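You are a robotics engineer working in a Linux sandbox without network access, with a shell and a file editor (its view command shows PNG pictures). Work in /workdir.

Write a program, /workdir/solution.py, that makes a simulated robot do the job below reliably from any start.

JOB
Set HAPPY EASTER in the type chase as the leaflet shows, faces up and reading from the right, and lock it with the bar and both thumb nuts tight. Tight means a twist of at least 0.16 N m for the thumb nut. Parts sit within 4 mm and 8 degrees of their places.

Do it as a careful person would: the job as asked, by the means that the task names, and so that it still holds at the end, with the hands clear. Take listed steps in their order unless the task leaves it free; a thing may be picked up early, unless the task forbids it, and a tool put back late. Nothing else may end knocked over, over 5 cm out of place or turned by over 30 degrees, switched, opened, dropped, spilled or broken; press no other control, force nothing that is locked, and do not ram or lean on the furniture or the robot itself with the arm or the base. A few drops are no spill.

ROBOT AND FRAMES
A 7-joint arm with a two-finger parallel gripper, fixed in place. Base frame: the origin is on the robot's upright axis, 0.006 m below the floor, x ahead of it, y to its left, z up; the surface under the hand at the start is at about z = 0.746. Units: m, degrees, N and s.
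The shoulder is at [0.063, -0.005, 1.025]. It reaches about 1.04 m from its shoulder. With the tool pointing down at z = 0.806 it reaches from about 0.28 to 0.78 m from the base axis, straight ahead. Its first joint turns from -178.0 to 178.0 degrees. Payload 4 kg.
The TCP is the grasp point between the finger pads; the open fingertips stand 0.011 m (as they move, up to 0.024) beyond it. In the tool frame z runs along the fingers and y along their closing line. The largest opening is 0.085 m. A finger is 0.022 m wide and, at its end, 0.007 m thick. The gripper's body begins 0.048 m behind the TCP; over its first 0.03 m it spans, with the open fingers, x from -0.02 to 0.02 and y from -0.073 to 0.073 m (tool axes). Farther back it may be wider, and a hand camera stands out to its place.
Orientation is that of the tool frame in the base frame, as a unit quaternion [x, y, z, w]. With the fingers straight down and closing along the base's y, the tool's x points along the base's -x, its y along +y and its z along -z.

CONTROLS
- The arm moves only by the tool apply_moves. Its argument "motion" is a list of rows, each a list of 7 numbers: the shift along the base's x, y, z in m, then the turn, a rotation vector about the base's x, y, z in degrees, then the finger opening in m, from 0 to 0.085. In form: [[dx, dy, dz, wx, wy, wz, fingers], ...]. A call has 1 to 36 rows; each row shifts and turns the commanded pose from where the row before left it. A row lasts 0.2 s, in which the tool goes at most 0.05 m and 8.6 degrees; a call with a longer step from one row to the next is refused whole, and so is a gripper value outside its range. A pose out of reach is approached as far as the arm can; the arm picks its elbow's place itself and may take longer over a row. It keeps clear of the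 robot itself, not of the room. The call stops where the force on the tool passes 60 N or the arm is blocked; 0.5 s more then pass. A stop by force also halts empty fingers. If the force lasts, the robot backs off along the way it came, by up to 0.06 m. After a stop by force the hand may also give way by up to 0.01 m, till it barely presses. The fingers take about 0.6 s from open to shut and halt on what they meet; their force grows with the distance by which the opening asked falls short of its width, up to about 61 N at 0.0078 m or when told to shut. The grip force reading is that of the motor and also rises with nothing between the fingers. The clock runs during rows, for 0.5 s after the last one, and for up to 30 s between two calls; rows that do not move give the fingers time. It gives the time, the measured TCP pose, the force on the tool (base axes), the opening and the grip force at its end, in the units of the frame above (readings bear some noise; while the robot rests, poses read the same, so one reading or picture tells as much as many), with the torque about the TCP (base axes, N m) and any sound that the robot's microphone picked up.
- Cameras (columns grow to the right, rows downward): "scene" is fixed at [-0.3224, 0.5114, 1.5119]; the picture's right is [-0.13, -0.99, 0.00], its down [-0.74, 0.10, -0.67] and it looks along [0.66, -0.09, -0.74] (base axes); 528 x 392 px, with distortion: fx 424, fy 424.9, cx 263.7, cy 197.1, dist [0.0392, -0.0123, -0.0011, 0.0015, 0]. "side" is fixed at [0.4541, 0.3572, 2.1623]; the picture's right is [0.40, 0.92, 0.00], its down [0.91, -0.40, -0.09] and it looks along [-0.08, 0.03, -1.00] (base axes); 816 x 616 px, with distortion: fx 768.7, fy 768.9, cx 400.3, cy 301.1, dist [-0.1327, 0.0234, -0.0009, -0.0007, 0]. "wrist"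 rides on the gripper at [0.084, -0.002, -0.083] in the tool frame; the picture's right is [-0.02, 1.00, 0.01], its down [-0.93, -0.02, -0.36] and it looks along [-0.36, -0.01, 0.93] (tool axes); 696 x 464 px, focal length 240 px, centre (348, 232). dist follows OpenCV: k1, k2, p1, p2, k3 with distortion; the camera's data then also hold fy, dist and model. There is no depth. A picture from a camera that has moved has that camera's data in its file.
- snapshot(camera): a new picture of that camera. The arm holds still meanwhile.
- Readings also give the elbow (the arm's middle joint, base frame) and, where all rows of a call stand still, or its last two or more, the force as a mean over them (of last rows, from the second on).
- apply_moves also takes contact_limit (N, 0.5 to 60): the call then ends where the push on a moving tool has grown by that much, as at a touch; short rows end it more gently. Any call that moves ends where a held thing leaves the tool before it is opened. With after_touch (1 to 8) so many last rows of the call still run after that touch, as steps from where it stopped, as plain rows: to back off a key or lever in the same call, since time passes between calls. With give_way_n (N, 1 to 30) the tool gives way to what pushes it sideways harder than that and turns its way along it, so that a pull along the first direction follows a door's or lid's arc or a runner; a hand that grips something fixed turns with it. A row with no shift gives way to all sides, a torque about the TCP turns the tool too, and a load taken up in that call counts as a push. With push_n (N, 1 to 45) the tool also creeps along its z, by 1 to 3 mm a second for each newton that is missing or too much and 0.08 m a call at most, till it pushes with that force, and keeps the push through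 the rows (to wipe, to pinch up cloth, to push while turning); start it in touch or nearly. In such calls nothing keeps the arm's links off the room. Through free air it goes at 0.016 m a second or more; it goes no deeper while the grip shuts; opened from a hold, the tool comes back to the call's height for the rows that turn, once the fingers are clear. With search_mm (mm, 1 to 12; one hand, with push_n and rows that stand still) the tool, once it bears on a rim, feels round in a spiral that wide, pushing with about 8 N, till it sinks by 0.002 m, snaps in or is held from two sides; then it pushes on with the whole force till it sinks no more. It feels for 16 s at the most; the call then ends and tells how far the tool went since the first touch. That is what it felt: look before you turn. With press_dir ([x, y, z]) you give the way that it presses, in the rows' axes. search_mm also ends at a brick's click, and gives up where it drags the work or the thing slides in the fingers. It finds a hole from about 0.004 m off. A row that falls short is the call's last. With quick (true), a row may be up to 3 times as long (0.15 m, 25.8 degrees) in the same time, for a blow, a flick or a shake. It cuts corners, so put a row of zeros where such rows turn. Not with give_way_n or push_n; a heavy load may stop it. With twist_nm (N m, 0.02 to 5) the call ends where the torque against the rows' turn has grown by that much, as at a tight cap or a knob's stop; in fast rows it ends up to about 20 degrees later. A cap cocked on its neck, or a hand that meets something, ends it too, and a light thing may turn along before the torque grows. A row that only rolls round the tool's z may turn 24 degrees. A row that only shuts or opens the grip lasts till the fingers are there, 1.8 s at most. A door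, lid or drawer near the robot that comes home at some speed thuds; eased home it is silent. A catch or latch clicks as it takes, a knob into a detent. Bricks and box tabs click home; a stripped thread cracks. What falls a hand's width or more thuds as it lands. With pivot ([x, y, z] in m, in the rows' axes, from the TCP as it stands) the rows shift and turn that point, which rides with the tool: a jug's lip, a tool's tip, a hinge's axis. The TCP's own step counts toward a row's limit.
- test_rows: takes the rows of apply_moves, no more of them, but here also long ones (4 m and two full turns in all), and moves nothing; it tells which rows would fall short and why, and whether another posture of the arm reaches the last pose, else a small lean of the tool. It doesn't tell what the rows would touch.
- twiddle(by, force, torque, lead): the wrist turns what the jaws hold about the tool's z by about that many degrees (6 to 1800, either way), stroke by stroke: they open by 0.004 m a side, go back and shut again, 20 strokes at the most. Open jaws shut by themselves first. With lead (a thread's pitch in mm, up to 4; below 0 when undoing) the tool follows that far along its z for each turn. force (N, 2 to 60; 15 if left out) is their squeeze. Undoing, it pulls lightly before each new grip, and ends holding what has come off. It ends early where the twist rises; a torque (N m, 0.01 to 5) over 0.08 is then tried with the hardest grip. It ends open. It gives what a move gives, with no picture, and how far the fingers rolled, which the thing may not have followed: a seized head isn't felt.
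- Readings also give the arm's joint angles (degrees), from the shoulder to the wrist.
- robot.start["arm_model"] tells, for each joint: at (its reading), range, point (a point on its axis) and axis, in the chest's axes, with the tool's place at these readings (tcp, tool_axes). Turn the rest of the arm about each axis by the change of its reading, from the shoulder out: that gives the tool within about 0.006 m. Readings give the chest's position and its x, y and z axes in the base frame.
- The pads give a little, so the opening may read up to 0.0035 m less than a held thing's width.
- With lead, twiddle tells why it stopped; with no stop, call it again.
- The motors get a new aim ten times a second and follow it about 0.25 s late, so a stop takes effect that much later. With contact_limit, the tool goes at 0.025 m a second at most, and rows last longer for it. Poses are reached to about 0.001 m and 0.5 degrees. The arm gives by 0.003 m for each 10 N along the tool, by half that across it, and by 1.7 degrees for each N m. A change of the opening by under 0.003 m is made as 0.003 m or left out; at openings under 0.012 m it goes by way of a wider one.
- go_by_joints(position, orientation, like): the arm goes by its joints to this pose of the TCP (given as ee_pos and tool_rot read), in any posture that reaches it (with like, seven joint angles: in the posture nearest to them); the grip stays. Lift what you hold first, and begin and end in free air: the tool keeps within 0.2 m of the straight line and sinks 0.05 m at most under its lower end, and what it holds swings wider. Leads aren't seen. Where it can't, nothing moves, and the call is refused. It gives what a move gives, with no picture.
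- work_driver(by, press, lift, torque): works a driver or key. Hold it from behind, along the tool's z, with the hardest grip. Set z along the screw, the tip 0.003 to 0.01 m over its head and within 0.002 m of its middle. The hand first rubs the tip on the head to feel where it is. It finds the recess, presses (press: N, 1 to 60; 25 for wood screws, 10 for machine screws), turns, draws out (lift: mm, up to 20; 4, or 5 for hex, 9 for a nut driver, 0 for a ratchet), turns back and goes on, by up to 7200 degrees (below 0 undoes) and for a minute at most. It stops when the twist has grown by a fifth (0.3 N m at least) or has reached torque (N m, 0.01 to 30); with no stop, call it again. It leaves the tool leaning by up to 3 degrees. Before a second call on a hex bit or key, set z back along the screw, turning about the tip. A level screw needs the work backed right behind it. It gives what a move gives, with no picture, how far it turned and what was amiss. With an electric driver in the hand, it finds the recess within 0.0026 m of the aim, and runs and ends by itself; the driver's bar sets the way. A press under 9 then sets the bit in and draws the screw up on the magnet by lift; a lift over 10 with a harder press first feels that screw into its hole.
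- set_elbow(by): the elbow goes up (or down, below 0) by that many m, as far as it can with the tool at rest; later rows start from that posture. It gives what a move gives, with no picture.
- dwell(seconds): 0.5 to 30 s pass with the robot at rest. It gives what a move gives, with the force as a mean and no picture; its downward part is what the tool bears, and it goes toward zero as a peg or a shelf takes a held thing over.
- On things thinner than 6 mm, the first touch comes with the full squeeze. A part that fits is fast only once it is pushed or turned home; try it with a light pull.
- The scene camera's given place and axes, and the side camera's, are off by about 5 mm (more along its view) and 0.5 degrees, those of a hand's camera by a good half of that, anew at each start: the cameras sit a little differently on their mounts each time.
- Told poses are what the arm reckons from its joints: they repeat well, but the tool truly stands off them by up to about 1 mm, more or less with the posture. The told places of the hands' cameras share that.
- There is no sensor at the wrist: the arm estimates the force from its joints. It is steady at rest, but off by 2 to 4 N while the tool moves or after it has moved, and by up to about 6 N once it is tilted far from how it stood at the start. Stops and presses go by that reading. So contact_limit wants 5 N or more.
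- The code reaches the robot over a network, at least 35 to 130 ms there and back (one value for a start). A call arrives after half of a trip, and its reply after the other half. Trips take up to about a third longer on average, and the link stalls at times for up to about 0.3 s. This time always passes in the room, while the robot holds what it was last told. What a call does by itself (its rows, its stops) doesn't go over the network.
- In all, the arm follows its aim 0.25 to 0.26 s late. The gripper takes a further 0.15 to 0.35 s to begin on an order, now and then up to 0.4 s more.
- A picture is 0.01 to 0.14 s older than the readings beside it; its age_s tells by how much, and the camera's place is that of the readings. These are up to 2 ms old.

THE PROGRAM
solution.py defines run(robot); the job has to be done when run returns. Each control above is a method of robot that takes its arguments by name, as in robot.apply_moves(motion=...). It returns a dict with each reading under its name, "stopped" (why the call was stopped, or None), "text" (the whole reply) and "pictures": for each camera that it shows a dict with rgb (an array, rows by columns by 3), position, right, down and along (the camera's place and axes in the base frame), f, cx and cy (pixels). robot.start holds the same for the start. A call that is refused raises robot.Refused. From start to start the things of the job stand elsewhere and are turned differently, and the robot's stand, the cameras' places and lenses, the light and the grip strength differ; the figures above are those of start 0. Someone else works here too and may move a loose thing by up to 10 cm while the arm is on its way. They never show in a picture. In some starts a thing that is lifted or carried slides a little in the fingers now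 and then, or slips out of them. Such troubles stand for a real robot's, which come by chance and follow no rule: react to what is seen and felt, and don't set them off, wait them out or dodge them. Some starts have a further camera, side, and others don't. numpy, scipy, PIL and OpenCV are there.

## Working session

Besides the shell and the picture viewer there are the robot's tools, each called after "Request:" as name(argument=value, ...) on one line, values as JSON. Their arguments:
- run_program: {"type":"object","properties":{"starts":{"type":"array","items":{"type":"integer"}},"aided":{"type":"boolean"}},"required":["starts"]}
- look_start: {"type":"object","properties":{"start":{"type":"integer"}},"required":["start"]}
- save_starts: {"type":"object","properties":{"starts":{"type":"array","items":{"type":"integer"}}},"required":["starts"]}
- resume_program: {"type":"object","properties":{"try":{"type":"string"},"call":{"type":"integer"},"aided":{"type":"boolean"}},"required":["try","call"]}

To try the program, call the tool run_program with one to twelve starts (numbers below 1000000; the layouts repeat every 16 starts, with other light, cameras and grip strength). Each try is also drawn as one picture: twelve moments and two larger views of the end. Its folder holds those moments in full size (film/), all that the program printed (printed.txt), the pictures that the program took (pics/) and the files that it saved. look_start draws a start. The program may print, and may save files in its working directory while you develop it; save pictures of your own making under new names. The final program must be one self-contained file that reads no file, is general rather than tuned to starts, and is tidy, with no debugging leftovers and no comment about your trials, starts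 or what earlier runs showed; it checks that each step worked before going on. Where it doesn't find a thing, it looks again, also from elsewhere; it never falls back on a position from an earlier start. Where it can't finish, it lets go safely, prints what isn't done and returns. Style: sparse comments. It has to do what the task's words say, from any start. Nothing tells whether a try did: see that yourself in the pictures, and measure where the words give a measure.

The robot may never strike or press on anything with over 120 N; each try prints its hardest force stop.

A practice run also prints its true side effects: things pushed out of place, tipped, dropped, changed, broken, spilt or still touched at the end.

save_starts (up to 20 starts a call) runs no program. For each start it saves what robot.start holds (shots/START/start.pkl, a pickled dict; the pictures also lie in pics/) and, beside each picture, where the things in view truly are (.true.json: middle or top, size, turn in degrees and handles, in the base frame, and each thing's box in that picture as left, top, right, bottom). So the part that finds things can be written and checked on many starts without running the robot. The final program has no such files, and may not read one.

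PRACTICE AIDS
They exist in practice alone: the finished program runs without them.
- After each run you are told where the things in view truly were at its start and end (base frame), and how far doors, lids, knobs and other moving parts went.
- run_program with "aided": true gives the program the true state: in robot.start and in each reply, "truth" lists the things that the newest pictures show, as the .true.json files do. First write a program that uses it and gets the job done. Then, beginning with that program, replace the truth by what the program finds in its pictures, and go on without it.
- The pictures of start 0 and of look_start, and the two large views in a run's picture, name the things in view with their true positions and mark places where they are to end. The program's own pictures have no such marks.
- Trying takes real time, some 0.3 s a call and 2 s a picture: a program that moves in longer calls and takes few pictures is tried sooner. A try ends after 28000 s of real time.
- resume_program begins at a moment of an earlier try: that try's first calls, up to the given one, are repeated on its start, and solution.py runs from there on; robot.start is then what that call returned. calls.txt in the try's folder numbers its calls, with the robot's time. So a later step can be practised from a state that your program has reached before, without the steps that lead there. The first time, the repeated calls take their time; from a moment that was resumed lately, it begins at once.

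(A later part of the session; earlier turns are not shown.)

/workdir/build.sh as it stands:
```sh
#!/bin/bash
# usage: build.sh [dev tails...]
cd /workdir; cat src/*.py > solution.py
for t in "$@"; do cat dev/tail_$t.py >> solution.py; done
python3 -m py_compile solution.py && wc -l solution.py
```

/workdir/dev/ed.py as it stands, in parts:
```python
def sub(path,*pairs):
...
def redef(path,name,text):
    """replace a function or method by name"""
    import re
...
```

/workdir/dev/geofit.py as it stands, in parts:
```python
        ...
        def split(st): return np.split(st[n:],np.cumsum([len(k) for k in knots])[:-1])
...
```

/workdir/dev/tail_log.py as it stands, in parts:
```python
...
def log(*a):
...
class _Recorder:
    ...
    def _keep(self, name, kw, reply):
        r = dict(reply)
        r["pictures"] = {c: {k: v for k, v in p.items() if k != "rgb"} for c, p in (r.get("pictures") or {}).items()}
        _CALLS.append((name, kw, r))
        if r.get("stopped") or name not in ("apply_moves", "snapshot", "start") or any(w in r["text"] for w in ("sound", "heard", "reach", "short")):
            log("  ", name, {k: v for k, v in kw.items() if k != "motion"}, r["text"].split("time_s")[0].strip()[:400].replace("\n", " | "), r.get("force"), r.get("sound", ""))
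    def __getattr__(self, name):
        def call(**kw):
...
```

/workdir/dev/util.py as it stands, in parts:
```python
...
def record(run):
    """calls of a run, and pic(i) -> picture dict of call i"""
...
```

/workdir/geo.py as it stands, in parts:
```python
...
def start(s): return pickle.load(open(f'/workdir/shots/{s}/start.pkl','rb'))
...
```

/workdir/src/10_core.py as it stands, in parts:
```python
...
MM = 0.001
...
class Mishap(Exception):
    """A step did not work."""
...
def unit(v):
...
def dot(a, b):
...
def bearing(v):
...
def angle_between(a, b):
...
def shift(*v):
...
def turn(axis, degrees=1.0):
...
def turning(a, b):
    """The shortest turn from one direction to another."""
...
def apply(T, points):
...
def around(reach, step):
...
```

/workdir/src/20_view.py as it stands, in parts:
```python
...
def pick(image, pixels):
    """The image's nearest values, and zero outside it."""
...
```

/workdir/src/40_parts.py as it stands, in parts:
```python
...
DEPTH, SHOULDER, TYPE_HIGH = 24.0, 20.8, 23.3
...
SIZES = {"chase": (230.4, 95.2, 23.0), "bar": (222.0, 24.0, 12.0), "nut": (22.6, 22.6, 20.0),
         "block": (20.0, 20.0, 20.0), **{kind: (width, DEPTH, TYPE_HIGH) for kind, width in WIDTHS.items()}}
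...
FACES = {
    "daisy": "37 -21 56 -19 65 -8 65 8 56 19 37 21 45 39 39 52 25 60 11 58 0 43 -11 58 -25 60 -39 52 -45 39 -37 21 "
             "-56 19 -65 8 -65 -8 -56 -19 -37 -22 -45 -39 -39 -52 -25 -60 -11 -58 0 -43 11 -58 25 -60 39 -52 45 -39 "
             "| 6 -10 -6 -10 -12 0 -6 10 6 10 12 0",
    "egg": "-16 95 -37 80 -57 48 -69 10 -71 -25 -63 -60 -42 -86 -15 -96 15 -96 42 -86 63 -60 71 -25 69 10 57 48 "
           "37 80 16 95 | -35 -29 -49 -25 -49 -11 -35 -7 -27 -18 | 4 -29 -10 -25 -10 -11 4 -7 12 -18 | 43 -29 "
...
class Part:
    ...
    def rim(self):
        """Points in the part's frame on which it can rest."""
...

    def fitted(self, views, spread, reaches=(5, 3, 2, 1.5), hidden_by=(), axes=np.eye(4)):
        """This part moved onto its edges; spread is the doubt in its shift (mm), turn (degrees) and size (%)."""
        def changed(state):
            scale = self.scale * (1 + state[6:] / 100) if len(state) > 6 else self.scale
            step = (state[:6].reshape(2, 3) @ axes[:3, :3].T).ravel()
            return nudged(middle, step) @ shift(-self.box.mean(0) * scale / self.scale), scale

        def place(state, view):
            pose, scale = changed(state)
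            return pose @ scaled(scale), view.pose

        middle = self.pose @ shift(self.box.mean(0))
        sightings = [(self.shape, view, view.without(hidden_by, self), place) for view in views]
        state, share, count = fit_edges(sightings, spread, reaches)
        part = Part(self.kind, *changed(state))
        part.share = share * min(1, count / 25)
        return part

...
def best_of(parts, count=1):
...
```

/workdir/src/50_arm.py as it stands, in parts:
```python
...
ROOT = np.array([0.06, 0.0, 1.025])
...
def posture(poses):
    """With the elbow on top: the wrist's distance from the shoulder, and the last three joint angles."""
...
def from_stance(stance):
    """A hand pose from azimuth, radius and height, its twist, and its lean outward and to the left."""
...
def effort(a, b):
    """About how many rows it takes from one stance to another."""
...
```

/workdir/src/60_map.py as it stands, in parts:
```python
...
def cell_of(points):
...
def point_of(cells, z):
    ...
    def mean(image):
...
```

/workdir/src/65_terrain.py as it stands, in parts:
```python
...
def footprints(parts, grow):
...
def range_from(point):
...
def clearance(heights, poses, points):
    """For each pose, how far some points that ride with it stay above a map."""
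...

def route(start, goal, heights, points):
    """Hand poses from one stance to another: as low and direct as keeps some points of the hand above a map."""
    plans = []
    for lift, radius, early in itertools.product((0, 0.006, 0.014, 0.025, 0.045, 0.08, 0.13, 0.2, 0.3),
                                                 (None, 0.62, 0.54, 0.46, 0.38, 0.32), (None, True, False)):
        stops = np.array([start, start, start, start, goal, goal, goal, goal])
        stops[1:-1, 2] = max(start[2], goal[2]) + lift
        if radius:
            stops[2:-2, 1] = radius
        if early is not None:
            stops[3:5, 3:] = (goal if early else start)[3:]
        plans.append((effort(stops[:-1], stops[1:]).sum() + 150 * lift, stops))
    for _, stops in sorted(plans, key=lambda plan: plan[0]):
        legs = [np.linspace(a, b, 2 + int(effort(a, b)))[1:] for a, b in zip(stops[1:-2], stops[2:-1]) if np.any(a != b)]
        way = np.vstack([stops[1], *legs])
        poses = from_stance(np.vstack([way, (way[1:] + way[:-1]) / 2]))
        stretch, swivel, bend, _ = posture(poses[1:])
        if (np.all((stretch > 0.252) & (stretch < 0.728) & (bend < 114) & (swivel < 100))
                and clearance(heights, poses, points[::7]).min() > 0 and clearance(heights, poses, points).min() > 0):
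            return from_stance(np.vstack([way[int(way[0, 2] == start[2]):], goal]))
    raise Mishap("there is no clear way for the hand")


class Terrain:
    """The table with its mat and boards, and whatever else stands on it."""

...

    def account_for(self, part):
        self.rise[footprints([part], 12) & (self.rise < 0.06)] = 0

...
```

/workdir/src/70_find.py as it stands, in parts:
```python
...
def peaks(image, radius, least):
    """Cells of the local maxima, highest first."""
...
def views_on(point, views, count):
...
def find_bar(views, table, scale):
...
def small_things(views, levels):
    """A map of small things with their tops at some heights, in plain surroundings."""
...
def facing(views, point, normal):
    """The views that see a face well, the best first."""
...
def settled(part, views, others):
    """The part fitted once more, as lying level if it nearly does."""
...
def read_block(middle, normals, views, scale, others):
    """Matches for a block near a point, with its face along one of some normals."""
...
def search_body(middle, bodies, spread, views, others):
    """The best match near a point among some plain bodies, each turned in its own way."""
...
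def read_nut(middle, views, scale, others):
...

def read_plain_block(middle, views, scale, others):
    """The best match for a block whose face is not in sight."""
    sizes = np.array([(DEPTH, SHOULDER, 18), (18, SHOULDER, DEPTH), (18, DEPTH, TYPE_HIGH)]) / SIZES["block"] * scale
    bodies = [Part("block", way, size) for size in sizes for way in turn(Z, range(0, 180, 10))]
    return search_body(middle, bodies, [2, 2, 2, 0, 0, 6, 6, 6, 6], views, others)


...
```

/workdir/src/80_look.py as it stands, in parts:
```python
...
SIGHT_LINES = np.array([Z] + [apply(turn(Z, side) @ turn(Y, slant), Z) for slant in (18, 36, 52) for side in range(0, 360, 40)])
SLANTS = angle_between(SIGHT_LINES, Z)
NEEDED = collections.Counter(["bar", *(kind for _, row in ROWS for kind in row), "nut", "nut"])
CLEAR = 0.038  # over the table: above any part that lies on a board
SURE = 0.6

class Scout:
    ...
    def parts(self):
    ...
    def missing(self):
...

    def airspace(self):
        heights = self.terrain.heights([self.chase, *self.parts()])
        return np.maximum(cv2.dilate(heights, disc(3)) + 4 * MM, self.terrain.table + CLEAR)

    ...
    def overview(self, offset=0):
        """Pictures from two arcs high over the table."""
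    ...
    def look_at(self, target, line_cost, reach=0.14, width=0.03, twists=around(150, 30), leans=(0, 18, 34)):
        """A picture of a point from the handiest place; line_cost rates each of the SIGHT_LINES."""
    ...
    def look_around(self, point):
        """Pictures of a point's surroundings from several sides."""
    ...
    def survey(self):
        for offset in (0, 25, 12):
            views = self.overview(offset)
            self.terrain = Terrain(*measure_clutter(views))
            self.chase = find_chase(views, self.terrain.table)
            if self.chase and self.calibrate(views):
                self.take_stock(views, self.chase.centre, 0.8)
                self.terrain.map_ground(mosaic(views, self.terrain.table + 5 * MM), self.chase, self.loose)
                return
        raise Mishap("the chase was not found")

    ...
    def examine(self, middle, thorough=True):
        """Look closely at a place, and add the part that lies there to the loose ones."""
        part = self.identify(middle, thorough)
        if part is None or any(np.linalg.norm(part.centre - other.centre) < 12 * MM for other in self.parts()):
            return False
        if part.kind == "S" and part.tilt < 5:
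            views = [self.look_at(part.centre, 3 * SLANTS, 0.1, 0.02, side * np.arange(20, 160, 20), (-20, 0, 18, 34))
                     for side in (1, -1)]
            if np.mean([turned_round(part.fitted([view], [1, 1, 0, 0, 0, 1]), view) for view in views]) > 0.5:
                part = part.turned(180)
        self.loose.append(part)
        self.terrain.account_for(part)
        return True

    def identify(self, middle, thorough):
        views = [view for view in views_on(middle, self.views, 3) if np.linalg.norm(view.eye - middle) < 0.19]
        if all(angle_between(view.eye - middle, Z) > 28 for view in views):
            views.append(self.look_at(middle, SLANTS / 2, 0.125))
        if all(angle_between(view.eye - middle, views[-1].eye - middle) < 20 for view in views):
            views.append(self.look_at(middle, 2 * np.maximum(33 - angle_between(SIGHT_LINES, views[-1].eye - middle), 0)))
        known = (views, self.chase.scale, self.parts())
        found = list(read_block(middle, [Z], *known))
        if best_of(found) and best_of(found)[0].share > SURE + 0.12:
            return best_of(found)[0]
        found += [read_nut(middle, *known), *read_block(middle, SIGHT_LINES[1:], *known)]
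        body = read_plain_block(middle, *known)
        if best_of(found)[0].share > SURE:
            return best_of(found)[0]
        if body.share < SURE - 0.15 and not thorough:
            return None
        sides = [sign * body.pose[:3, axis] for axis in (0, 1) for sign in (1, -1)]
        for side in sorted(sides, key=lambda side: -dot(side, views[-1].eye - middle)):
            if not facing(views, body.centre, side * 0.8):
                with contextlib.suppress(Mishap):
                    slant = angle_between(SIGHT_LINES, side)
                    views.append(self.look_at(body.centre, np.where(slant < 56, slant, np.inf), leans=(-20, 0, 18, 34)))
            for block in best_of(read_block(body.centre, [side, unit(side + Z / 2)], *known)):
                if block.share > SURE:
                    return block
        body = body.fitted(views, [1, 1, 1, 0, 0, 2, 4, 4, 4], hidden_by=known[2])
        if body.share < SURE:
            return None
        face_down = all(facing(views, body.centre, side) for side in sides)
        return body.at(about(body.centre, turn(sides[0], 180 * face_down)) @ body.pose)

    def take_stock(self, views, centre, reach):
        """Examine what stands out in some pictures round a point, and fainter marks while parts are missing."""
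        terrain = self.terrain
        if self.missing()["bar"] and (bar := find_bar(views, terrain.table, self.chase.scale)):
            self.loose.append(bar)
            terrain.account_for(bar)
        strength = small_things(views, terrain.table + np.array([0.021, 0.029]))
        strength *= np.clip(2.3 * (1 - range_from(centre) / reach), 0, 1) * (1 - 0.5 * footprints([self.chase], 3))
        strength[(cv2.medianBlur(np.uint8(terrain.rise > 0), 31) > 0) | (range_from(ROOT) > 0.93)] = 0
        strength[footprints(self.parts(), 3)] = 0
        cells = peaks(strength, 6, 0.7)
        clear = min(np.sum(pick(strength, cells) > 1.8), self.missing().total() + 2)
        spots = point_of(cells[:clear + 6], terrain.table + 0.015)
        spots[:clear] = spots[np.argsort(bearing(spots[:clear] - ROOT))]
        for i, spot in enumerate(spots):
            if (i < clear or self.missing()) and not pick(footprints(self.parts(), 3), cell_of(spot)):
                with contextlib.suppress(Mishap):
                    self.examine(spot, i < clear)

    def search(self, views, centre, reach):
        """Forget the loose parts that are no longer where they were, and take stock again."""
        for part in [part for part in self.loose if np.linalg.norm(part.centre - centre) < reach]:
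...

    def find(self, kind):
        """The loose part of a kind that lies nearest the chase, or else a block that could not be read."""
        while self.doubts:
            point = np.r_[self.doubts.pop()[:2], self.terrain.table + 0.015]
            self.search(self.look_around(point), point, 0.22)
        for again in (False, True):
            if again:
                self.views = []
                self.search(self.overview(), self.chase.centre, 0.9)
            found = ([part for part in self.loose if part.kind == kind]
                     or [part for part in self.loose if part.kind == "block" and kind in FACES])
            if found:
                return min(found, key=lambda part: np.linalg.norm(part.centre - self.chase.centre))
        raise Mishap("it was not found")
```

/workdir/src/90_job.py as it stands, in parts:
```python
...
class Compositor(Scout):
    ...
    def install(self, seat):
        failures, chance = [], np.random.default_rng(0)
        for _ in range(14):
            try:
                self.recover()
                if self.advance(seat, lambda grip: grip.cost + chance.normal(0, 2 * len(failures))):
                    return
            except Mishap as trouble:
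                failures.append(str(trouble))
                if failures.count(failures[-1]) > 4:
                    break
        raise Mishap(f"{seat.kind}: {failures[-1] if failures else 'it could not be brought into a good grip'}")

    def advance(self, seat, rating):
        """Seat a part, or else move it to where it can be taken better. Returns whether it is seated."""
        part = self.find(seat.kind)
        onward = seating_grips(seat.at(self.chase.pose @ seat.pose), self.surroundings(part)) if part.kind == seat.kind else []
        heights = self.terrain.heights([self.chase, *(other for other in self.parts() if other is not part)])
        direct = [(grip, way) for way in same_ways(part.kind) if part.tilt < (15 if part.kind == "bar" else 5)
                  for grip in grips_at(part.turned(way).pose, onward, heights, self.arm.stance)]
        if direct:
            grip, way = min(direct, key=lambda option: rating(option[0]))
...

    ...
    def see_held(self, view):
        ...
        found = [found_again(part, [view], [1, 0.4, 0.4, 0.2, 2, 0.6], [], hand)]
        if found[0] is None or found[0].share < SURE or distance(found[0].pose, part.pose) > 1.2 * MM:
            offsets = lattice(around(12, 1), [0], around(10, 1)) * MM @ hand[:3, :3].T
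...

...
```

```bash
cd /workdir && python3 - <<'E'
from dev.ed import *
redef('65','route','''
def route(start, goal, heights, points):
    """Hand poses from one stance to another: as low and direct as keeps some points of the hand above a map."""
    plans = []
    for lift, radius, early, slanting in itertools.product((0, 0.006, 0.014, 0.025, 0.045, 0.08, 0.13, 0.2, 0.3),
                                                           (None, 0.62, 0.54, 0.46, 0.38, 0.32), (None, True, False), (False, True)):
        stops = np.array([start, start, start, start, goal, goal, goal, goal])
        stops[1:-1, 2] = max(start[2], goal[2]) + lift
        if slanting:
            stops[[1, -2], 2] = stops[[0, -1], 2] + min(lift, 0.02)
        if radius:
            stops[2:-2, 1] = radius
        if early is not None:
            stops[3:5, 3:] = (goal if early else start)[3:]
        plans.append((effort(stops[:-1], stops[1:]).sum() + 150 * lift, stops))
    for _, stops in sorted(plans, key=lambda plan: plan[0]):
        legs = [np.linspace(a, b, 2 + int(effort(a, b)))[1:] for a, b in zip(stops[1:-2], stops[2:-1]) if np.any(a != b)]
        way = np.vstack([stops[1], *legs])
        poses, begun = from_stance(np.vstack([way, (way[1:] + way[:-1]) / 2])), int(way[0, 2] == start[2])
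        stretch, swivel, bend, _ = posture(poses[begun:])
        if (np.all((stretch > 0.252) & (stretch < 0.728) & (bend < 114) & (swivel < 100))
                and clearance(heights, poses, points[::7]).min() > 0 and clearance(heights, poses, points).min() > 0):
            return from_stance(np.vstack([way[begun:], goal]))
    raise Mishap("there is no clear way for the hand")
''')
redef('70','read_plain_block','''
def read_plain_block(middle, views, scale, others, tilts=(0,)):
    """The best match for a block whose face is not in sight."""
    sizes = np.array([(DEPTH, SHOULDER, 18), (SHOULDER, 18, DEPTH), (18, DEPTH, TYPE_HIGH)]) / SIZES["block"] * scale
    bodies = [Part("block", way @ turn(X, tilt), size) for size in sizes for way in turn(Z, range(0, 180, 10)) for tilt in tilts]
    slack = 6 * (len(tilts) > 1)
    return settled(search_body(middle, bodies, [2, 2, 2, slack, slack, 6, 6, 6, 6], views, others), views, others)
''')
sub('80','SURE = 0.6','SURE, LIKELY = 0.74, 0.58',
'''    def airspace(self):''','''    def surplus(self):
        """Loose parts of kinds that turn up too often, so that one of them is misread."""
        extra = collections.Counter(part.kind for part in self.parts()) - (NEEDED | collections.Counter(list(FACES)))
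        return [part for part in self.loose if extra[part.kind]]

    def unread(self):
        return [part for part in self.surplus() if part.kind == "block" or part.kind in FACES and part.tilt > 5]

    def airspace(self):''')
redef('80','identify','''
    def identify(self, middle, thorough):
        found = []
        for matches in self.matches(middle, thorough):
            found = best_of([*found, *(part for part in matches if self.terrain.bears(part))])
            if found and found[0].share > SURE:
                break
        return found[0] if found and found[0].share > (LIKELY if thorough else SURE) else None

    def matches(self, middle, thorough):
        """What may lie at a place, in batches that take ever more looking."""
        views = [view for view in views_on(middle, self.views, 3) if np.linalg.norm(view.eye - middle) < 0.19]
        if all(angle_between(view.eye - middle, Z) > 28 for view in views):
            views.append(self.look_at(middle, SLANTS / 2, 0.125))
        if all(angle_between(view.eye - middle, views[-1].eye - middle) < 20 for view in views):
            views.append(self.look_at(middle, 2 * np.maximum(33 - angle_between(SIGHT_LINES, views[-1].eye - middle), 0)))
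        known = (views, self.chase.scale, self.parts())
        yield read_block(middle, [Z], *known)
        yield [read_nut(middle, *known), *read_block(middle, SIGHT_LINES[1:], *known)]
        body = read_plain_block(middle, *known)
        if body.share < LIKELY and not thorough:
            return
        middle = body.centre if body.share > LIKELY else middle
        sides = [sign * body.pose[:3, axis] for axis in (0, 1) for sign in (1, -1)]
        for side in sorted(sides, key=lambda side: dot(side, views[-1].eye - middle)):
            if not facing(views, middle, side * 0.8):
                with contextlib.suppress(Mishap):
                    slant = angle_between(SIGHT_LINES, side)
                    views.append(self.look_at(middle, np.where(slant < 56, slant, np.inf), leans=(-20, 0, 18, 34)))
            yield read_block(middle, [side, unit(side + Z / 2)], *known)
        body = read_plain_block(middle, *known, tilts=around(45, 15))
        sides = sorted(np.vstack([body.pose[:3, :3].T, -body.pose[:3, :3].T]), key=lambda side: -side[2])
        yield [read_nut(middle, *known), *read_block(body.centre, sides, *known)]
        unseen = [side for side in sides if not facing(views, body.centre, side)]
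        yield [body.facing_along(sides[-1] if len(unseen) == 1 else sides[0])]
''')
sub('40','''    def fitted(self, views''','''    def facing_along(self, side):
        """This plain block with its axes renamed so that a given side is its face."""
        change = np.round(turning(Z, np.round(side @ self.pose[:3, :3])))
        size = abs(self.size @ change[:3, :3])
        block = Part("block", self.pose @ shift(self.box.mean(0)) @ change @ shift(-size * Z / 2), size / MM / SIZES["block"])
        block.share = self.share
        return block

    def fitted(self, views''')
sub('65','''    def account_for(self, part):''','''    def bears(self, part):
        return -2.5 * MM < apply(part.pose, part.rim())[:, 2].min() - self.table < 0.033

    def account_for(self, part):''')
redef('80','take_stock','''
    def take_stock(self, views, centre, reach):
        """Examine what stands out in some pictures round a point, and fainter marks while parts are missing."""
        terrain = self.terrain
        if self.missing()["bar"] and (bar := find_bar(views, terrain.table, self.chase.scale)):
            self.loose.append(bar)
            terrain.account_for(bar)
        strength = small_things(views, terrain.table + np.array([0.021, 0.029]))
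        strength *= np.clip(2.3 * (1 - range_from(centre) / reach), 0, 1) * (1 - 0.5 * footprints([self.chase], 3))
        strength[(cv2.medianBlur(np.uint8(terrain.rise > 0), 31) > 0) | (range_from(ROOT) > 0.93)] = 0
        cells = peaks(strength, 6, 0.7)
        cells = cells[~pick(footprints(self.parts(), 3), cells)]
        clear = min(np.sum(pick(strength, cells) > 1.8), self.missing().total() + 2)
        spots = point_of(cells[:clear + 6], terrain.table + 0.015)
        spots[:clear] = spots[np.argsort(bearing(spots[:clear] - ROOT))]
        for i, spot in enumerate(spots):
            wanted = i < clear or self.missing().total() > len(self.unread())
            if wanted and not pick(footprints(self.parts(), 3), cell_of(spot)):
                with contextlib.suppress(Mishap):
                    self.examine(spot, i < clear)
''')
redef('80','find','''
    def find(self, kind):
        """The loose parts of a kind, or else the blocks that could not be read; the nearest to the chase first."""
        while self.doubts:
            point = np.r_[self.doubts.pop()[:2], self.terrain.table + 0.015]
            self.search(self.look_around(point), point, 0.22)
        for again in (False, True):
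            if again:
                views, surplus = self.overview(), self.surplus()
                self.views, self.loose = [], [part for part in self.loose if part not in surplus]
                self.search(views, self.chase.centre, 0.9)
            found = [part for part in self.loose if part.kind == kind] or self.unread() * (kind in FACES)
            if found:
                return sorted(found, key=lambda part: np.linalg.norm(part.centre - self.chase.centre))
        raise Mishap("it was not found")
''')
sub('90','''                if self.advance(seat, lambda grip''','''                parts = self.find(seat.kind)
                if self.advance(seat, parts[len(failures) // 2 % len(parts)], lambda grip''',
'def advance(self, seat, rating):','def advance(self, seat, part, rating):',
'''        part = self.find(seat.kind)
''','', 'found[0].share < SURE','found[0].share < LIKELY')
sub('dev/tail_log.py','''log("  ", name, {k: v for k, v in kw.items() if k != "motion"}, r["text"].split("time_s")[0].strip()[:400].replace("\\n", " | "), r.get("force"), r.get("sound", ""))''',
'''log("  ", name, [k for k in kw if k not in ("motion", "position", "like", "orientation")], str(r.get("stopped"))[:150], r.get("force"), r.get("sound", ""))''')
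E
./build.sh log job; python3 - <<'E'
from dev.util import *
C,pic=record('017_start21')
print(C[138][2]['text']); print(C[139][2]['text'])
E
```

```text
1835 solution.py
time_s: 224.0
ee_pos: [0.571, 0.0492, 0.7746]
tool_rot: [0.186, 0.982, 0.0, -0.005]
force: [-0.5, -0.6, -0.5]
wrist_torque: [0.06, 0.03, 0.06]
width: 0.0228
gripper_force: 33.2
joint angles: [-10.9, 50.1, -27.5, 90.5, 28.6, 47.2, 130.4]
elbow: [0.374, -0.067, 1.297]
joints allow a turn about the tool's z of: [360.0, -70.0]
chest position: [-0.0, 0.0, 1.0248]
chest axes: [[1.0, 0.0, 0.0], [0.0, 1.0, 0.0], [0.0, 0.0, 1.0]]
stopped in row 12: the force on the tool changed by as much as was asked; the commanded pose now lies on the row's line, as far along as the tool got
time_s: 229.0
ee_pos: [0.57, 0.0489, 0.7658]
tool_rot: [0.188, 0.982, -0.002, 0.004]
force: [1.6, 0.0, 4.8]
mean force: [0.77, -0.53, 2.71]
wrist_torque: [0.05, 0.7, 0.12]
width: 0.0228
gripper_force: 33.0
joint angles: [-10.4, 50.2, -26.6, 92.1, 29.9, 44.5, 128.8]
elbow: [0.375, -0.0641, 1.2961]
joints allow a turn about the tool's z of: [360.0, -70.0]
the tool went since the first touch: [-0.0011, -0.0003, -0.0083]
chest position: [-0.0, 0.0, 1.0248]
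chest axes: [[1.0, 0.0, 0.0], [0.0, 1.0, 0.0], [0.0, 0.0, 1.0]]
stopped in row 3: it sank and bears again, or is held from two sides; the commanded pose is now the measured one
```

```bash
cd /workdir && python3 - <<'E'
from dev.ed import *
sub('80','key=lambda side: dot(side, views[-1].eye - middle)','key=lambda side: -dot(side, views[-1].eye - middle)')
E
./build.sh log job
```

```text
1835 solution.py
```

Request:
run_program(starts=[18,21])

```text
start 18: the program ran to its end; ended at 1291 s after 786 calls; force stops 0; side effects: none; picture: runs/018_start18/film.png
truly, at the start (base frame, m): type chase middle [0.498, 0.004, 0.751], turned 133.0 degrees; daisy ornament block middle [0.593, 0.315, 0.756], turned 142.0 degrees; letter h block middle [0.59, -0.217, 0.749], turned 136.0 degrees; letter a block middle [0.328, 0.276, 0.749], turned -66.0 degrees; letter p block middle [0.345, 0.375, 0.749], turned 81.0 degrees; letter p block middle [0.274, -0.257, 0.749], turned 96.0 degrees; letter y block middle [0.424, -0.291, 0.756], turned -116.0 degrees; daisy ornament block middle [0.325, -0.196, 0.749], turned 112.0 degrees; letter e block middle [0.585, 0.214, 0.756], turned -75.0 degrees; letter a block middle [0.517, 0.187, 0.756], turned -117.0 degrees; letter s block middle [0.457, 0.186, 0.756], turned -65.0 degrees; letter t block middle [0.278, -0.184, 0.749], turned -118.0 degrees; letter e block middle [0.558, 0.316, 0.756], turned -8.0 degrees; letter r block middle [0.592, -0.162, 0.749], turned -53.0 degrees; egg ornament block middle [0.658, 0.223, 0.749], turned 105.0 degrees; lock bar middle [0.504, -0.317, 0.751], turned -75.0 degrees
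truly, at the end (base frame, m): type chase middle [0.497, 0.003, 0.751], turned 133.0 degrees; daisy ornament block middle [0.517, -0.055, 0.754], turned 133.0 degrees; letter h block middle [0.452, 0.015, 0.754], turned -47.0 degrees; letter a block middle [0.49, 0.048, 0.754], turned 133.0 degrees; letter p block middle [0.492, -0.027, 0.754], turned 133.0 degrees; letter p block middle [0.48, -0.014, 0.754], turned 133.0 degrees; letter y block middle [0.505, -0.041, 0.754], turned 133.0 degrees; daisy ornament block middle [0.44, 0.028, 0.754], turned 133.0 degrees; letter e block middle [0.476, 0.061, 0.754], turned 133.0 degrees; letter a block middle [0.466, 0.0, 0.754], turned 133.0 degrees; letter s block middle [0.502, 0.034, 0.754], turned 133.0 degrees; letter t block middle [0.514, 0.021, 0.754], turned 133.0 degrees; letter e block middle [0.526, 0.008, 0.754], turned 133.0 degrees; letter r block middle [0.539, -0.006, 0.754], turned 133.0 degrees; egg ornament block middle [0.552, -0.02, 0.754], turned 133.0 degrees; lock bar middle [0.497, 0.003, 0.748], turned -47.0 degrees
Stopped: bar: there is no way to take it and set it down. Not in place: bar.

start 21: the program ran to its end; ended at 1533 s after 926 calls; force stops 0; side effects: none; picture: runs/018_start21/film.png
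truly, at the start (base frame, m): type chase middle [0.571, 0.049, 0.748], turned 159.0 degrees; daisy ornament block middle [0.514, -0.141, 0.754], turned 141.0 degrees; letter h block middle [0.438, -0.22, 0.745], turned 166.0 degrees; letter a block middle [0.668, 0.424, 0.747], turned -98.0 degrees; letter p block middle [0.359, 0.353, 0.747], turned -99.0 degrees; letter p block middle [0.534, 0.446, 0.754], turned 87.0 degrees; letter y block middle [0.45, 0.418, 0.754], turned -81.0 degrees; daisy ornament block middle [0.692, -0.256, 0.754], turned -121.0 degrees; letter e block middle [0.371, 0.425, 0.747], turned 10.0 degrees; letter a block middle [0.455, -0.186, 0.754], turned 163.0 degrees; letter s block middle [0.363, 0.206, 0.747], turned 22.0 degrees; letter t block middle [0.703, -0.204, 0.75], turned -49.0 degrees; letter e block middle [0.54, 0.235, 0.754], turned -135.0 degrees; letter r block middle [0.725, -0.148, 0.747], turned 19.0 degrees; egg ornament block middle [0.413, 0.223, 0.747], turned -171.0 degrees; lock bar middle [0.628, -0.182, 0.749], turned 92.0 degrees
truly, at the end (base frame, m): type chase middle [0.571, 0.047, 0.748], turned 158.0 degrees; daisy ornament block middle [0.511, 0.045, 0.751], turned -22.0 degrees; letter h block middle [0.527, 0.039, 0.751], turned 158.0 degrees; letter a block middle [0.546, 0.082, 0.751], turned 158.0 degrees; letter p block middle [0.562, 0.025, 0.751], turned 158.0 degrees; letter p block middle [0.578, 0.018, 0.751], turned 158.0 degrees; letter y block middle [0.595, 0.012, 0.751], turned 158.0 degrees; daisy ornament block middle [0.611, 0.005, 0.751], turned -22.0 degrees; letter e block middle [0.594, 0.063, 0.751], turned 158.0 degrees; letter a block middle [0.545, 0.032, 0.751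], turned 158.0 degrees; letter s block middle [0.563, 0.076, 0.751], turned 158.0 degrees; letter t block middle [0.579, 0.07, 0.751], turned 158.0 degrees; letter e block middle [0.53, 0.089, 0.751], turned 158.0 degrees; letter r block middle [0.61, 0.056, 0.751], turned 158.0 degrees; egg ornament block middle [0.628, 0.05, 0.751], turned 158.0 degrees; lock bar middle [0.571, 0.047, 0.746], turned -22.0 degrees
Stopped: bar: there is no way to take it and set it down. Not in place: bar.
```

```bash
cd /workdir && for s in 18 21; do echo == $s; grep -E '!!| NO |apply_moves|False|None$' runs/018_start$s/log.txt | grep -v -E 'screw|advance.*False' | cut -c1-200 | head -40; tail -1 runs/018_start$s/log.txt; done; sed -n '/install nut/,$p' runs/018_start18/log.txt | grep -v 'fit chase' | cut -c1-130 | sed -E 's/nut\(-?[0-9.]+ 0.0 [0-9.]+ yaw 0.0 tilt 0.0\) s0.00//' | head -75
```

```text
== 18
[375]    apply_moves ['contact_limit'] stopped in row 8: the force on the tool changed by as much as was asked; the commanded pose now lies on the row's line, as far along as the tool got [1.4, -0.7, 
[388]    apply_moves ['twist_nm'] stopped in row 16: the torque grew by the amount asked; the commanded pose is now the measured one [-0.1, -0.9, 1.1] 
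[445]    apply_moves ['twist_nm'] stopped in row 3: the torque grew by the amount asked; the commanded pose is now the measured one [-1.4, -1.2, 3.1] 
[456]   is_tight nut(100.6 0.0 12.1 yaw 0.0 tilt 0.0) s0.00 0.04 -> False 
[457]    apply_moves ['twist_nm'] stopped in row 3: the torque grew by the amount asked; the commanded pose is now the measured one [-3.2, -2.5, 1.7] 
[468]   is_tight nut(100.6 0.0 12.1 yaw 0.0 tilt 0.0) s0.00 0.04 -> False 
[469]    apply_moves ['twist_nm'] stopped in row 2: the torque grew by the amount asked; the commanded pose is now the measured one [-2.0, -1.2, 2.4] 
[492]    apply_moves ['contact_limit'] stopped in row 9: the force on the tool changed by as much as was asked; the commanded pose now lies on the row's line, as far along as the tool got [-0.6, -1.1,
[513]    apply_moves ['twist_nm'] stopped in row 4: the torque grew by the amount asked; the commanded pose is now the measured one [-0.5, -1.7, -0.1] 
[560]     fit chase NO s0.35 [-0.6 -0.4 -0.   0.   0.   0.4]
[563]   is_tight nut(-100.6 0.0 12.1 yaw 0.0 tilt 0.0) s0.00 0.03 -> False 
[567]     fit chase NO s0.34 [ 1.4 -1.6 -0.   0.   0.  -0.4]
[569]     fit chase NO s0.37 [ 0.8 -0.5  0.   0.   0.   0.4]
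[571]     fit chase NO s0.32 [ 0.3 -0.1 -0.   0.   0.  -0.4]
[575]     fit chase NO s0.30 [ 1.1 -1.6 -0.   0.   0.   0.3]
[579]     fit chase NO s0.37 [0.7 0.3 0.  0.  0.  0.9]
[581]     fit chase NO s0.36 [ 0.  -0.6  0.   0.   0.   0.6]
[583]     fit chase NO s0.33 [-0.4 -0.4  0.   0.   0.  -0.3]
[585]     fit chase NO s0.39 [-1.4  1.   0.   0.   0.  -0.1]
[587]     fit chase NO s0.38 [-0.6  0.2  0.   0.   0.   0.2]
[589]     fit chase NO s0.36 [-0.9 -0.5 -0.   0.   0.   0.8]
[591]     fit chase NO s0.40 [-1.1  0.3 -0.   0.   0.   0.6]
[593]     fit chase NO s0.21 [1.1 0.9 0.  0.  0.  0.1]
[594]    apply_moves ['twist_nm'] stopped in row 7: the torque grew by the amount asked; the commanded pose is now the measured one [1.6, 0.7, -0.3] 
[595]     fit chase NO s0.38 [ 0.7 -0.1  0.   0.   0.   0.4]
[599]     fit chase NO s0.37 [ 0.8 -0.3  0.   0.   0.   0.3]
[602]     fit chase NO s0.42 [ 0.6  0.8 -0.   0.   0.   0.5]
[605]     fit chase NO s0.29 [ 1.  -0.7 -0.   0.   0.   0.3]
[605]   is_tight nut(-100.6 0.0 12.1 yaw 0.0 tilt 0.0) s0.00 0.03 -> False 
[606]    apply_moves ['twist_nm'] stopped in row 3: the torque grew by the amount asked; the commanded pose is now the measured one [1.8, -0.1, 0.0] 
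[630]   in_place bar(0.0 0.0 0.0 yaw 0.0 tilt 0.0) s0.00 -> False 
[692]     fit bar NO s0.22 [-0.1 -0.1 -0.   0.   0.  -0.2]
[692] !! take bar(496.6 3.1 750.0 yaw 133.1 tilt 0.5) s0.73 grip(c45 w24 r14 lean0) it is not where it was
[706]   identify [508 150 751] False -> None 
[710]   identify [584 146 751] False -> None 
[718]   identify [602 150 751] False -> None 
[766]     fit bar NO s0.11 [ 0.2  0.2 -0.  -0.  -0.  -0.3]
[766] !! take bar(496.6 3.3 749.9 yaw -46.9 tilt 1.2) s0.71 grip(c45 w24 r14 lean0) it is not where it was
[786] !! advance bar(0.0 0.0 0.0 yaw 0.0 tilt 0.0) s0.00 bar(496.1 2.9 741.2 yaw 133.2 tilt 4.4) s0.67 there is no way to take it and set it down
[786] !! advance bar(0.0 0.0 0.0 yaw 0.0 tilt 0.0) s0.00 bar(496.1 2.9 741.2 yaw 133.2 tilt 4.4) s0.67 there is no way to take it and set it down
[786] real 1358.67 cpu 138.434
== 21
[122]    apply_moves ['contact_limit'] stopped in row 13: the force on the tool changed by as much as was asked; the commanded pose now lies on the row's line, as far along as the tool got [1.0, -1.8,
[123]    apply_moves ['push_n', 'search_mm', 'press_dir'] stopped in row 3: it sank and bears again, or is held from two sides; the commanded pose is now the measured one [0.5, -2.4, -3.2] 
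[169]     fit N NO s0.14 [-1.3 -0.  -0.8 -0.  -1.3  0. ]
[203]     fit N NO s0.40 0.42 [ 0.2  0.1 -0.  -0.  -0.5  0.1]
[203]     fit N NO s0.18 0.33 [-0.9 -0.  -0.1 -0.   0.3 -0. ]
[203]     fit N NO s0.55 0.35 [-0.1 -0.1  0.3 -0.   0.4  0. ]
[309]     fit A NO s0.48 0.39 [-1.3 -0.1  0.9 -0.   0.2  0. ]
[378]     fit E NO s0.53 0.37 [-0.4 -0.   0.   0.  -0.9 -0. ]
[378]     fit E NO s0.57 0.33 [-0.5  0.   0.9 -0.  -0.5 -0. ]
[378]     fit E NO s0.63 0.38 [-0.7  0.  -0.6 -0.  -2.5  0.1]
[378]     fit E NO s0.59 0.33 [ 1.   0.   0.3 -0.   3.5  0. ]
[378] !! take E(371.6 425.7 735.1 yaw 10.2 tilt 0.0) s0.90 grip(c2 w23 r14 lean0) it slid in the fingers
[379]     fit E NO s0.58 0.39 [ 1.1  0.   0.5 -0.   3.4  0. ]
[382]     fit E NO s0.40 0.48 [ 0.5 -0.1 -0.2  0.  -0.  -0. ]
[421] !! take egg(413.7 223.1 735.1 yaw -170.8 tilt 0.0) s0.93 grip(c1 w23 r14 lean0) it slid in the fingers
[438] !! take egg(620.7 150.0 734.8 yaw -10.1 tilt 0.0) s0.88 grip(c0 w23 r14 lean0) it slid in the fingers
[471]   in_place bar(0.0 0.0 0.0 yaw 0.0 tilt 0.0) s0.00 -> False 
[490]    apply_moves ['contact_limit'] stopped in row 12: the force on the tool changed by as much as was asked; the commanded pose now lies on the row's line, as far along as the tool got [0.6, -0.2,
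[491]    apply_moves ['push_n', 'search_mm', 'press_dir'] stopped in row 3: it sank and bears again, or is held from two sides; the commanded pose is now the measured one [0.6, -0.7, -1.4] 
[514]    apply_moves ['contact_limit'] stopped in row 9: the force on the tool changed by as much as was asked; the commanded pose now lies on the row's line, as far along as the tool got [0.5, -0.7, 
[526]    apply_moves ['twist_nm'] stopped in row 19: the torque grew by the amount asked; the commanded pose is now the measured one [1.7, -2.2, -0.6] 
[537]    apply_moves ['twist_nm'] stopped in row 28: the torque grew by the amount asked; the commanded pose is now the measured one [2.9, -2.0, -1.1] 
[549]    apply_moves ['twist_nm'] stopped in row 16: the torque grew by the amount asked; the commanded pose is now the measured one [1.7, -0.8, 0.4] 
[567]    apply_moves ['twist_nm'] stopped in row 6: the torque grew by the amount asked; the commanded pose is now the measured one [3.8, -1.3, -0.9] 
[579]    apply_moves ['twist_nm'] stopped in row 5: the torque grew by the amount asked; the commanded pose is now the measured one [2.7, -1.1, 0.0] 
[601]    apply_moves ['twist_nm'] stopped in row 4: the torque grew by the amount asked; the commanded pose is now the measured one [0.7, 0.1, -2.1] 
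[612]   is_tight nut(95.7 0.0 11.5 yaw 0.0 tilt 0.0) s0.00 -0.05 -> False 
[613]    apply_moves ['twist_nm'] stopped in row 3: the torque grew by the amount asked; the commanded pose is now the measured one [3.7, -2.1, -3.4] 
[624]   is_tight nut(95.7 0.0 11.5 yaw 0.0 tilt 0.0) s0.00 -0.05 -> False 
[631]    apply_moves ['twist_nm'] stopped in row 2: the torque grew by the amount asked; the commanded pose is now the measured one [2.5, -2.7, 0.9] 
[654]    apply_moves ['contact_limit'] stopped in row 8: the force on the tool changed by as much as was asked; the commanded pose now lies on the row's line, as far along as the tool got [2.9, -1.1, 
[657]    apply_moves ['twist_nm'] stopped in row 4: the torque grew by the amount asked; the commanded pose is now the measured one [0.8, 1.0, -0.5] 
[687]    apply_moves ['twist_nm'] stopped in row 9: the torque grew by the amount asked; the commanded pose is now the measured one [2.3, -1.3, -1.6] 
[708]    apply_moves ['twist_nm'] stopped in row 16: the torque grew by the amount asked; the commanded pose is now the measured one [1.5, -0.1, 1.2] 
[719]   is_tight nut(-95.7 0.0 11.5 yaw 0.0 tilt 0.0) s0.00 0 -> False 
[720]    apply_moves ['twist_nm'] stopped in row 3: the torque grew by the amount asked; the commanded pose is now the measured one [4.1, -0.2, 0.0] 
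[731]   is_tight nut(-95.7 0.0 11.5 yaw 0.0 tilt 0.0) s0.00 0 -> False 
[732]    apply_moves ['twist_nm'] stopped in row 19: the torque grew by the amount asked; the commanded pose is now the measured one [1.4, -1.7, 0.3] 
[743]   is_tight nut(-95.7 0.0 11.5 yaw 0.0 tilt 0.0) s0.00 0 -> False 
[788]    apply_moves ['twist_nm'] stopped in row 5: the torque grew by the amount asked; the commanded pose is now the measured one [2.0, -0.4, -0.8] 
[926] real 1486.991 cpu 114.492
[366] install  t=600
[366]   recover  -> None [-25  20  -7 121  -8  21  56]
[366] take nut(416.4 -343.1 744.3 yaw -0.3 tilt 0.0) s0.94 grip(c1 w23 r14 lean0) t=600
[368]     fit nut ok s0.89 [ 0.  0. -0.  0. -0. -0.]
[372]     fit nut ok s0.95 [ 0.2  0.1 -0.   0.   0.8 -0. ]
[372] put_in  t=611
[374]     fit nut ok s0.95 [ 0.3  0.2 -0.   0.   0.4 -0. ]
[375]    apply_moves ['contact_limit'] stopped in row 8: the force on the tool changed by as much as was asked; the commanded pose
[375]   lower [ 11 375 788 155   1   0] 0.007241 -> None [ 0.57 -0.17  4.79]
[375] tighten  t=618
[376]   see_nut  -> (-0.0281, 0.006452) 
[379]   screw  312 6 -> False twist -0.02 fz 5.9
[380]   see_nut  -> (0.006722, 0.004831) 
[384]   see_nut  -> (0.004624, 0.005558) 
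[388]    apply_moves ['twist_nm'] stopped in row 16: the torque grew by the amount asked; the commanded pose is now the measured o
[388]   screw  312 6 -> True twist 0.02 fz 1.1
[389]   see_nut  -> (0.05875, 0.003844) 
[394]   see_nut  -> (-0.0417, 0.004423) 
[398]   screw  312 6 -> False twist 0.17 fz 3.3
[399]   see_nut  -> (0.01469, 0.003298) 
[403]   see_nut  -> (-0.1205, 0.003751) 
[407]   screw  312 6 -> False twist -0.09 fz 4.9
[408]   see_nut  -> (0.1555, 0.002244) 
[412]   see_nut  -> (-0.06211, 0.002951) 
[416]   screw  312 6 -> False twist 0.03 fz 6.6
[417]   see_nut  -> (0.0868, 0.001475) 
[421]   see_nut  -> (-0.1211, 0.002147) 
[425]   screw  312 6 -> False twist 0.15 fz 8.0
[426]   see_nut  -> (0.1249, 0.0005638) 
[430]   see_nut  -> (-0.121, 0.001162) 
[433]   screw  72 6 -> False twist 0.13 fz 5.2
[434]   see_nut  -> (-0.05597, 0.0007458) 
[435]   screw  24 4 -> False twist 0.05 fz 4.9
[436]   see_nut  -> (0.05026, 0.0002346) 
[437]   screw  24 4 -> False twist 0.13 fz 6.3
[438]   see_nut  -> (0.0399, 9.3e-05) 
[439]   screw  24 4 -> False twist 0.08 fz 6.5
[440]   see_nut  -> (0.0004113, 6.357e-05) 
[441]   screw  24 4 -> False twist 0.02 fz 3.5
[442]   see_nut  -> (-0.05626, -0.000141) 
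[443]   screw  24 4 -> False twist -0.12 fz 7.0
[444]   see_nut  -> (0.2888, -0.0003621) 
[445]    apply_moves ['twist_nm'] stopped in row 3: the torque grew by the amount asked; the commanded pose is now the measured on
[445]   screw  24 4 -> True twist -0.16 fz 3.1
[446]   see_nut  -> (-0.08543, -0.0004118) 
[448]   screw  1.2 1.2 -> False twist 0.16 fz 8.2
[449]   screw  1.2 1.2 -> False twist 0.35 fz 4.1
[450]   see_nut  -> (-0.04984, -0.000461) 
[451]   screw  1.2 1.2 -> False twist 0.26 fz 5.8
[452]   screw  1.2 1.2 -> False twist -0.06 fz 10.8
[453]   see_nut  -> (0.05494, -0.0004479) 
[454]   screw  1.2 1.2 -> False twist 0.31 fz 5.0
[455]   screw  1.2 1.2 -> False twist 0.02 fz 10.3
[456]   see_nut  -> (-0.00983, -0.0004085) 
[456]   is_tight  0.04 -> False 
[457]    apply_moves ['twist_nm'] stopped in row 3: the torque grew by the amount asked; the commanded pose is now the measured on
[457]   screw  24 4 -> True twist -0.10 fz 1.7
[458]   see_nut  -> (-0.3191, -0.0003309) 
[460]   screw  1.2 1.2 -> False twist 0.03 fz 10.4
[461]   screw  1.2 1.2 -> False twist 0.09 fz 11.2
[462]   see_nut  -> (0.1148, -0.0002602) 
[463]   screw  1.2 1.2 -> False twist 0.38 fz 4.7
[464]   screw  1.2 1.2 -> False twist 0.35 fz 8.5
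[465]   see_nut  -> (0.02271, -0.0004348) 
[466]   screw  1.2 1.2 -> False twist 0.10 fz 11.5
[467]   screw  1.2 1.2 -> False twist 0.33 fz 5.6
[468]   see_nut  -> (-0.02132, -0.0003392) 
[468]   is_tight  0.04 -> False 
[469]    apply_moves ['twist_nm'] stopped in row 2: the torque grew by the amount asked; the commanded pose is now the measured on
[469]   screw  24 4 -> True twist -0.37 fz 2.4
[470]   see_nut  -> (-0.1365, -0.0001675) 
[472]   screw  1.2 1.2 -> False twist 0.43 fz 4.2
[473]   screw  1.2 1.2 -> False twist 0.34 fz 4.1
[474]   see_nut  -> (-0.007278, -0.0002302) 
[475]   screw  1.2 1.2 -> False twist 0.35 fz 5.4
```

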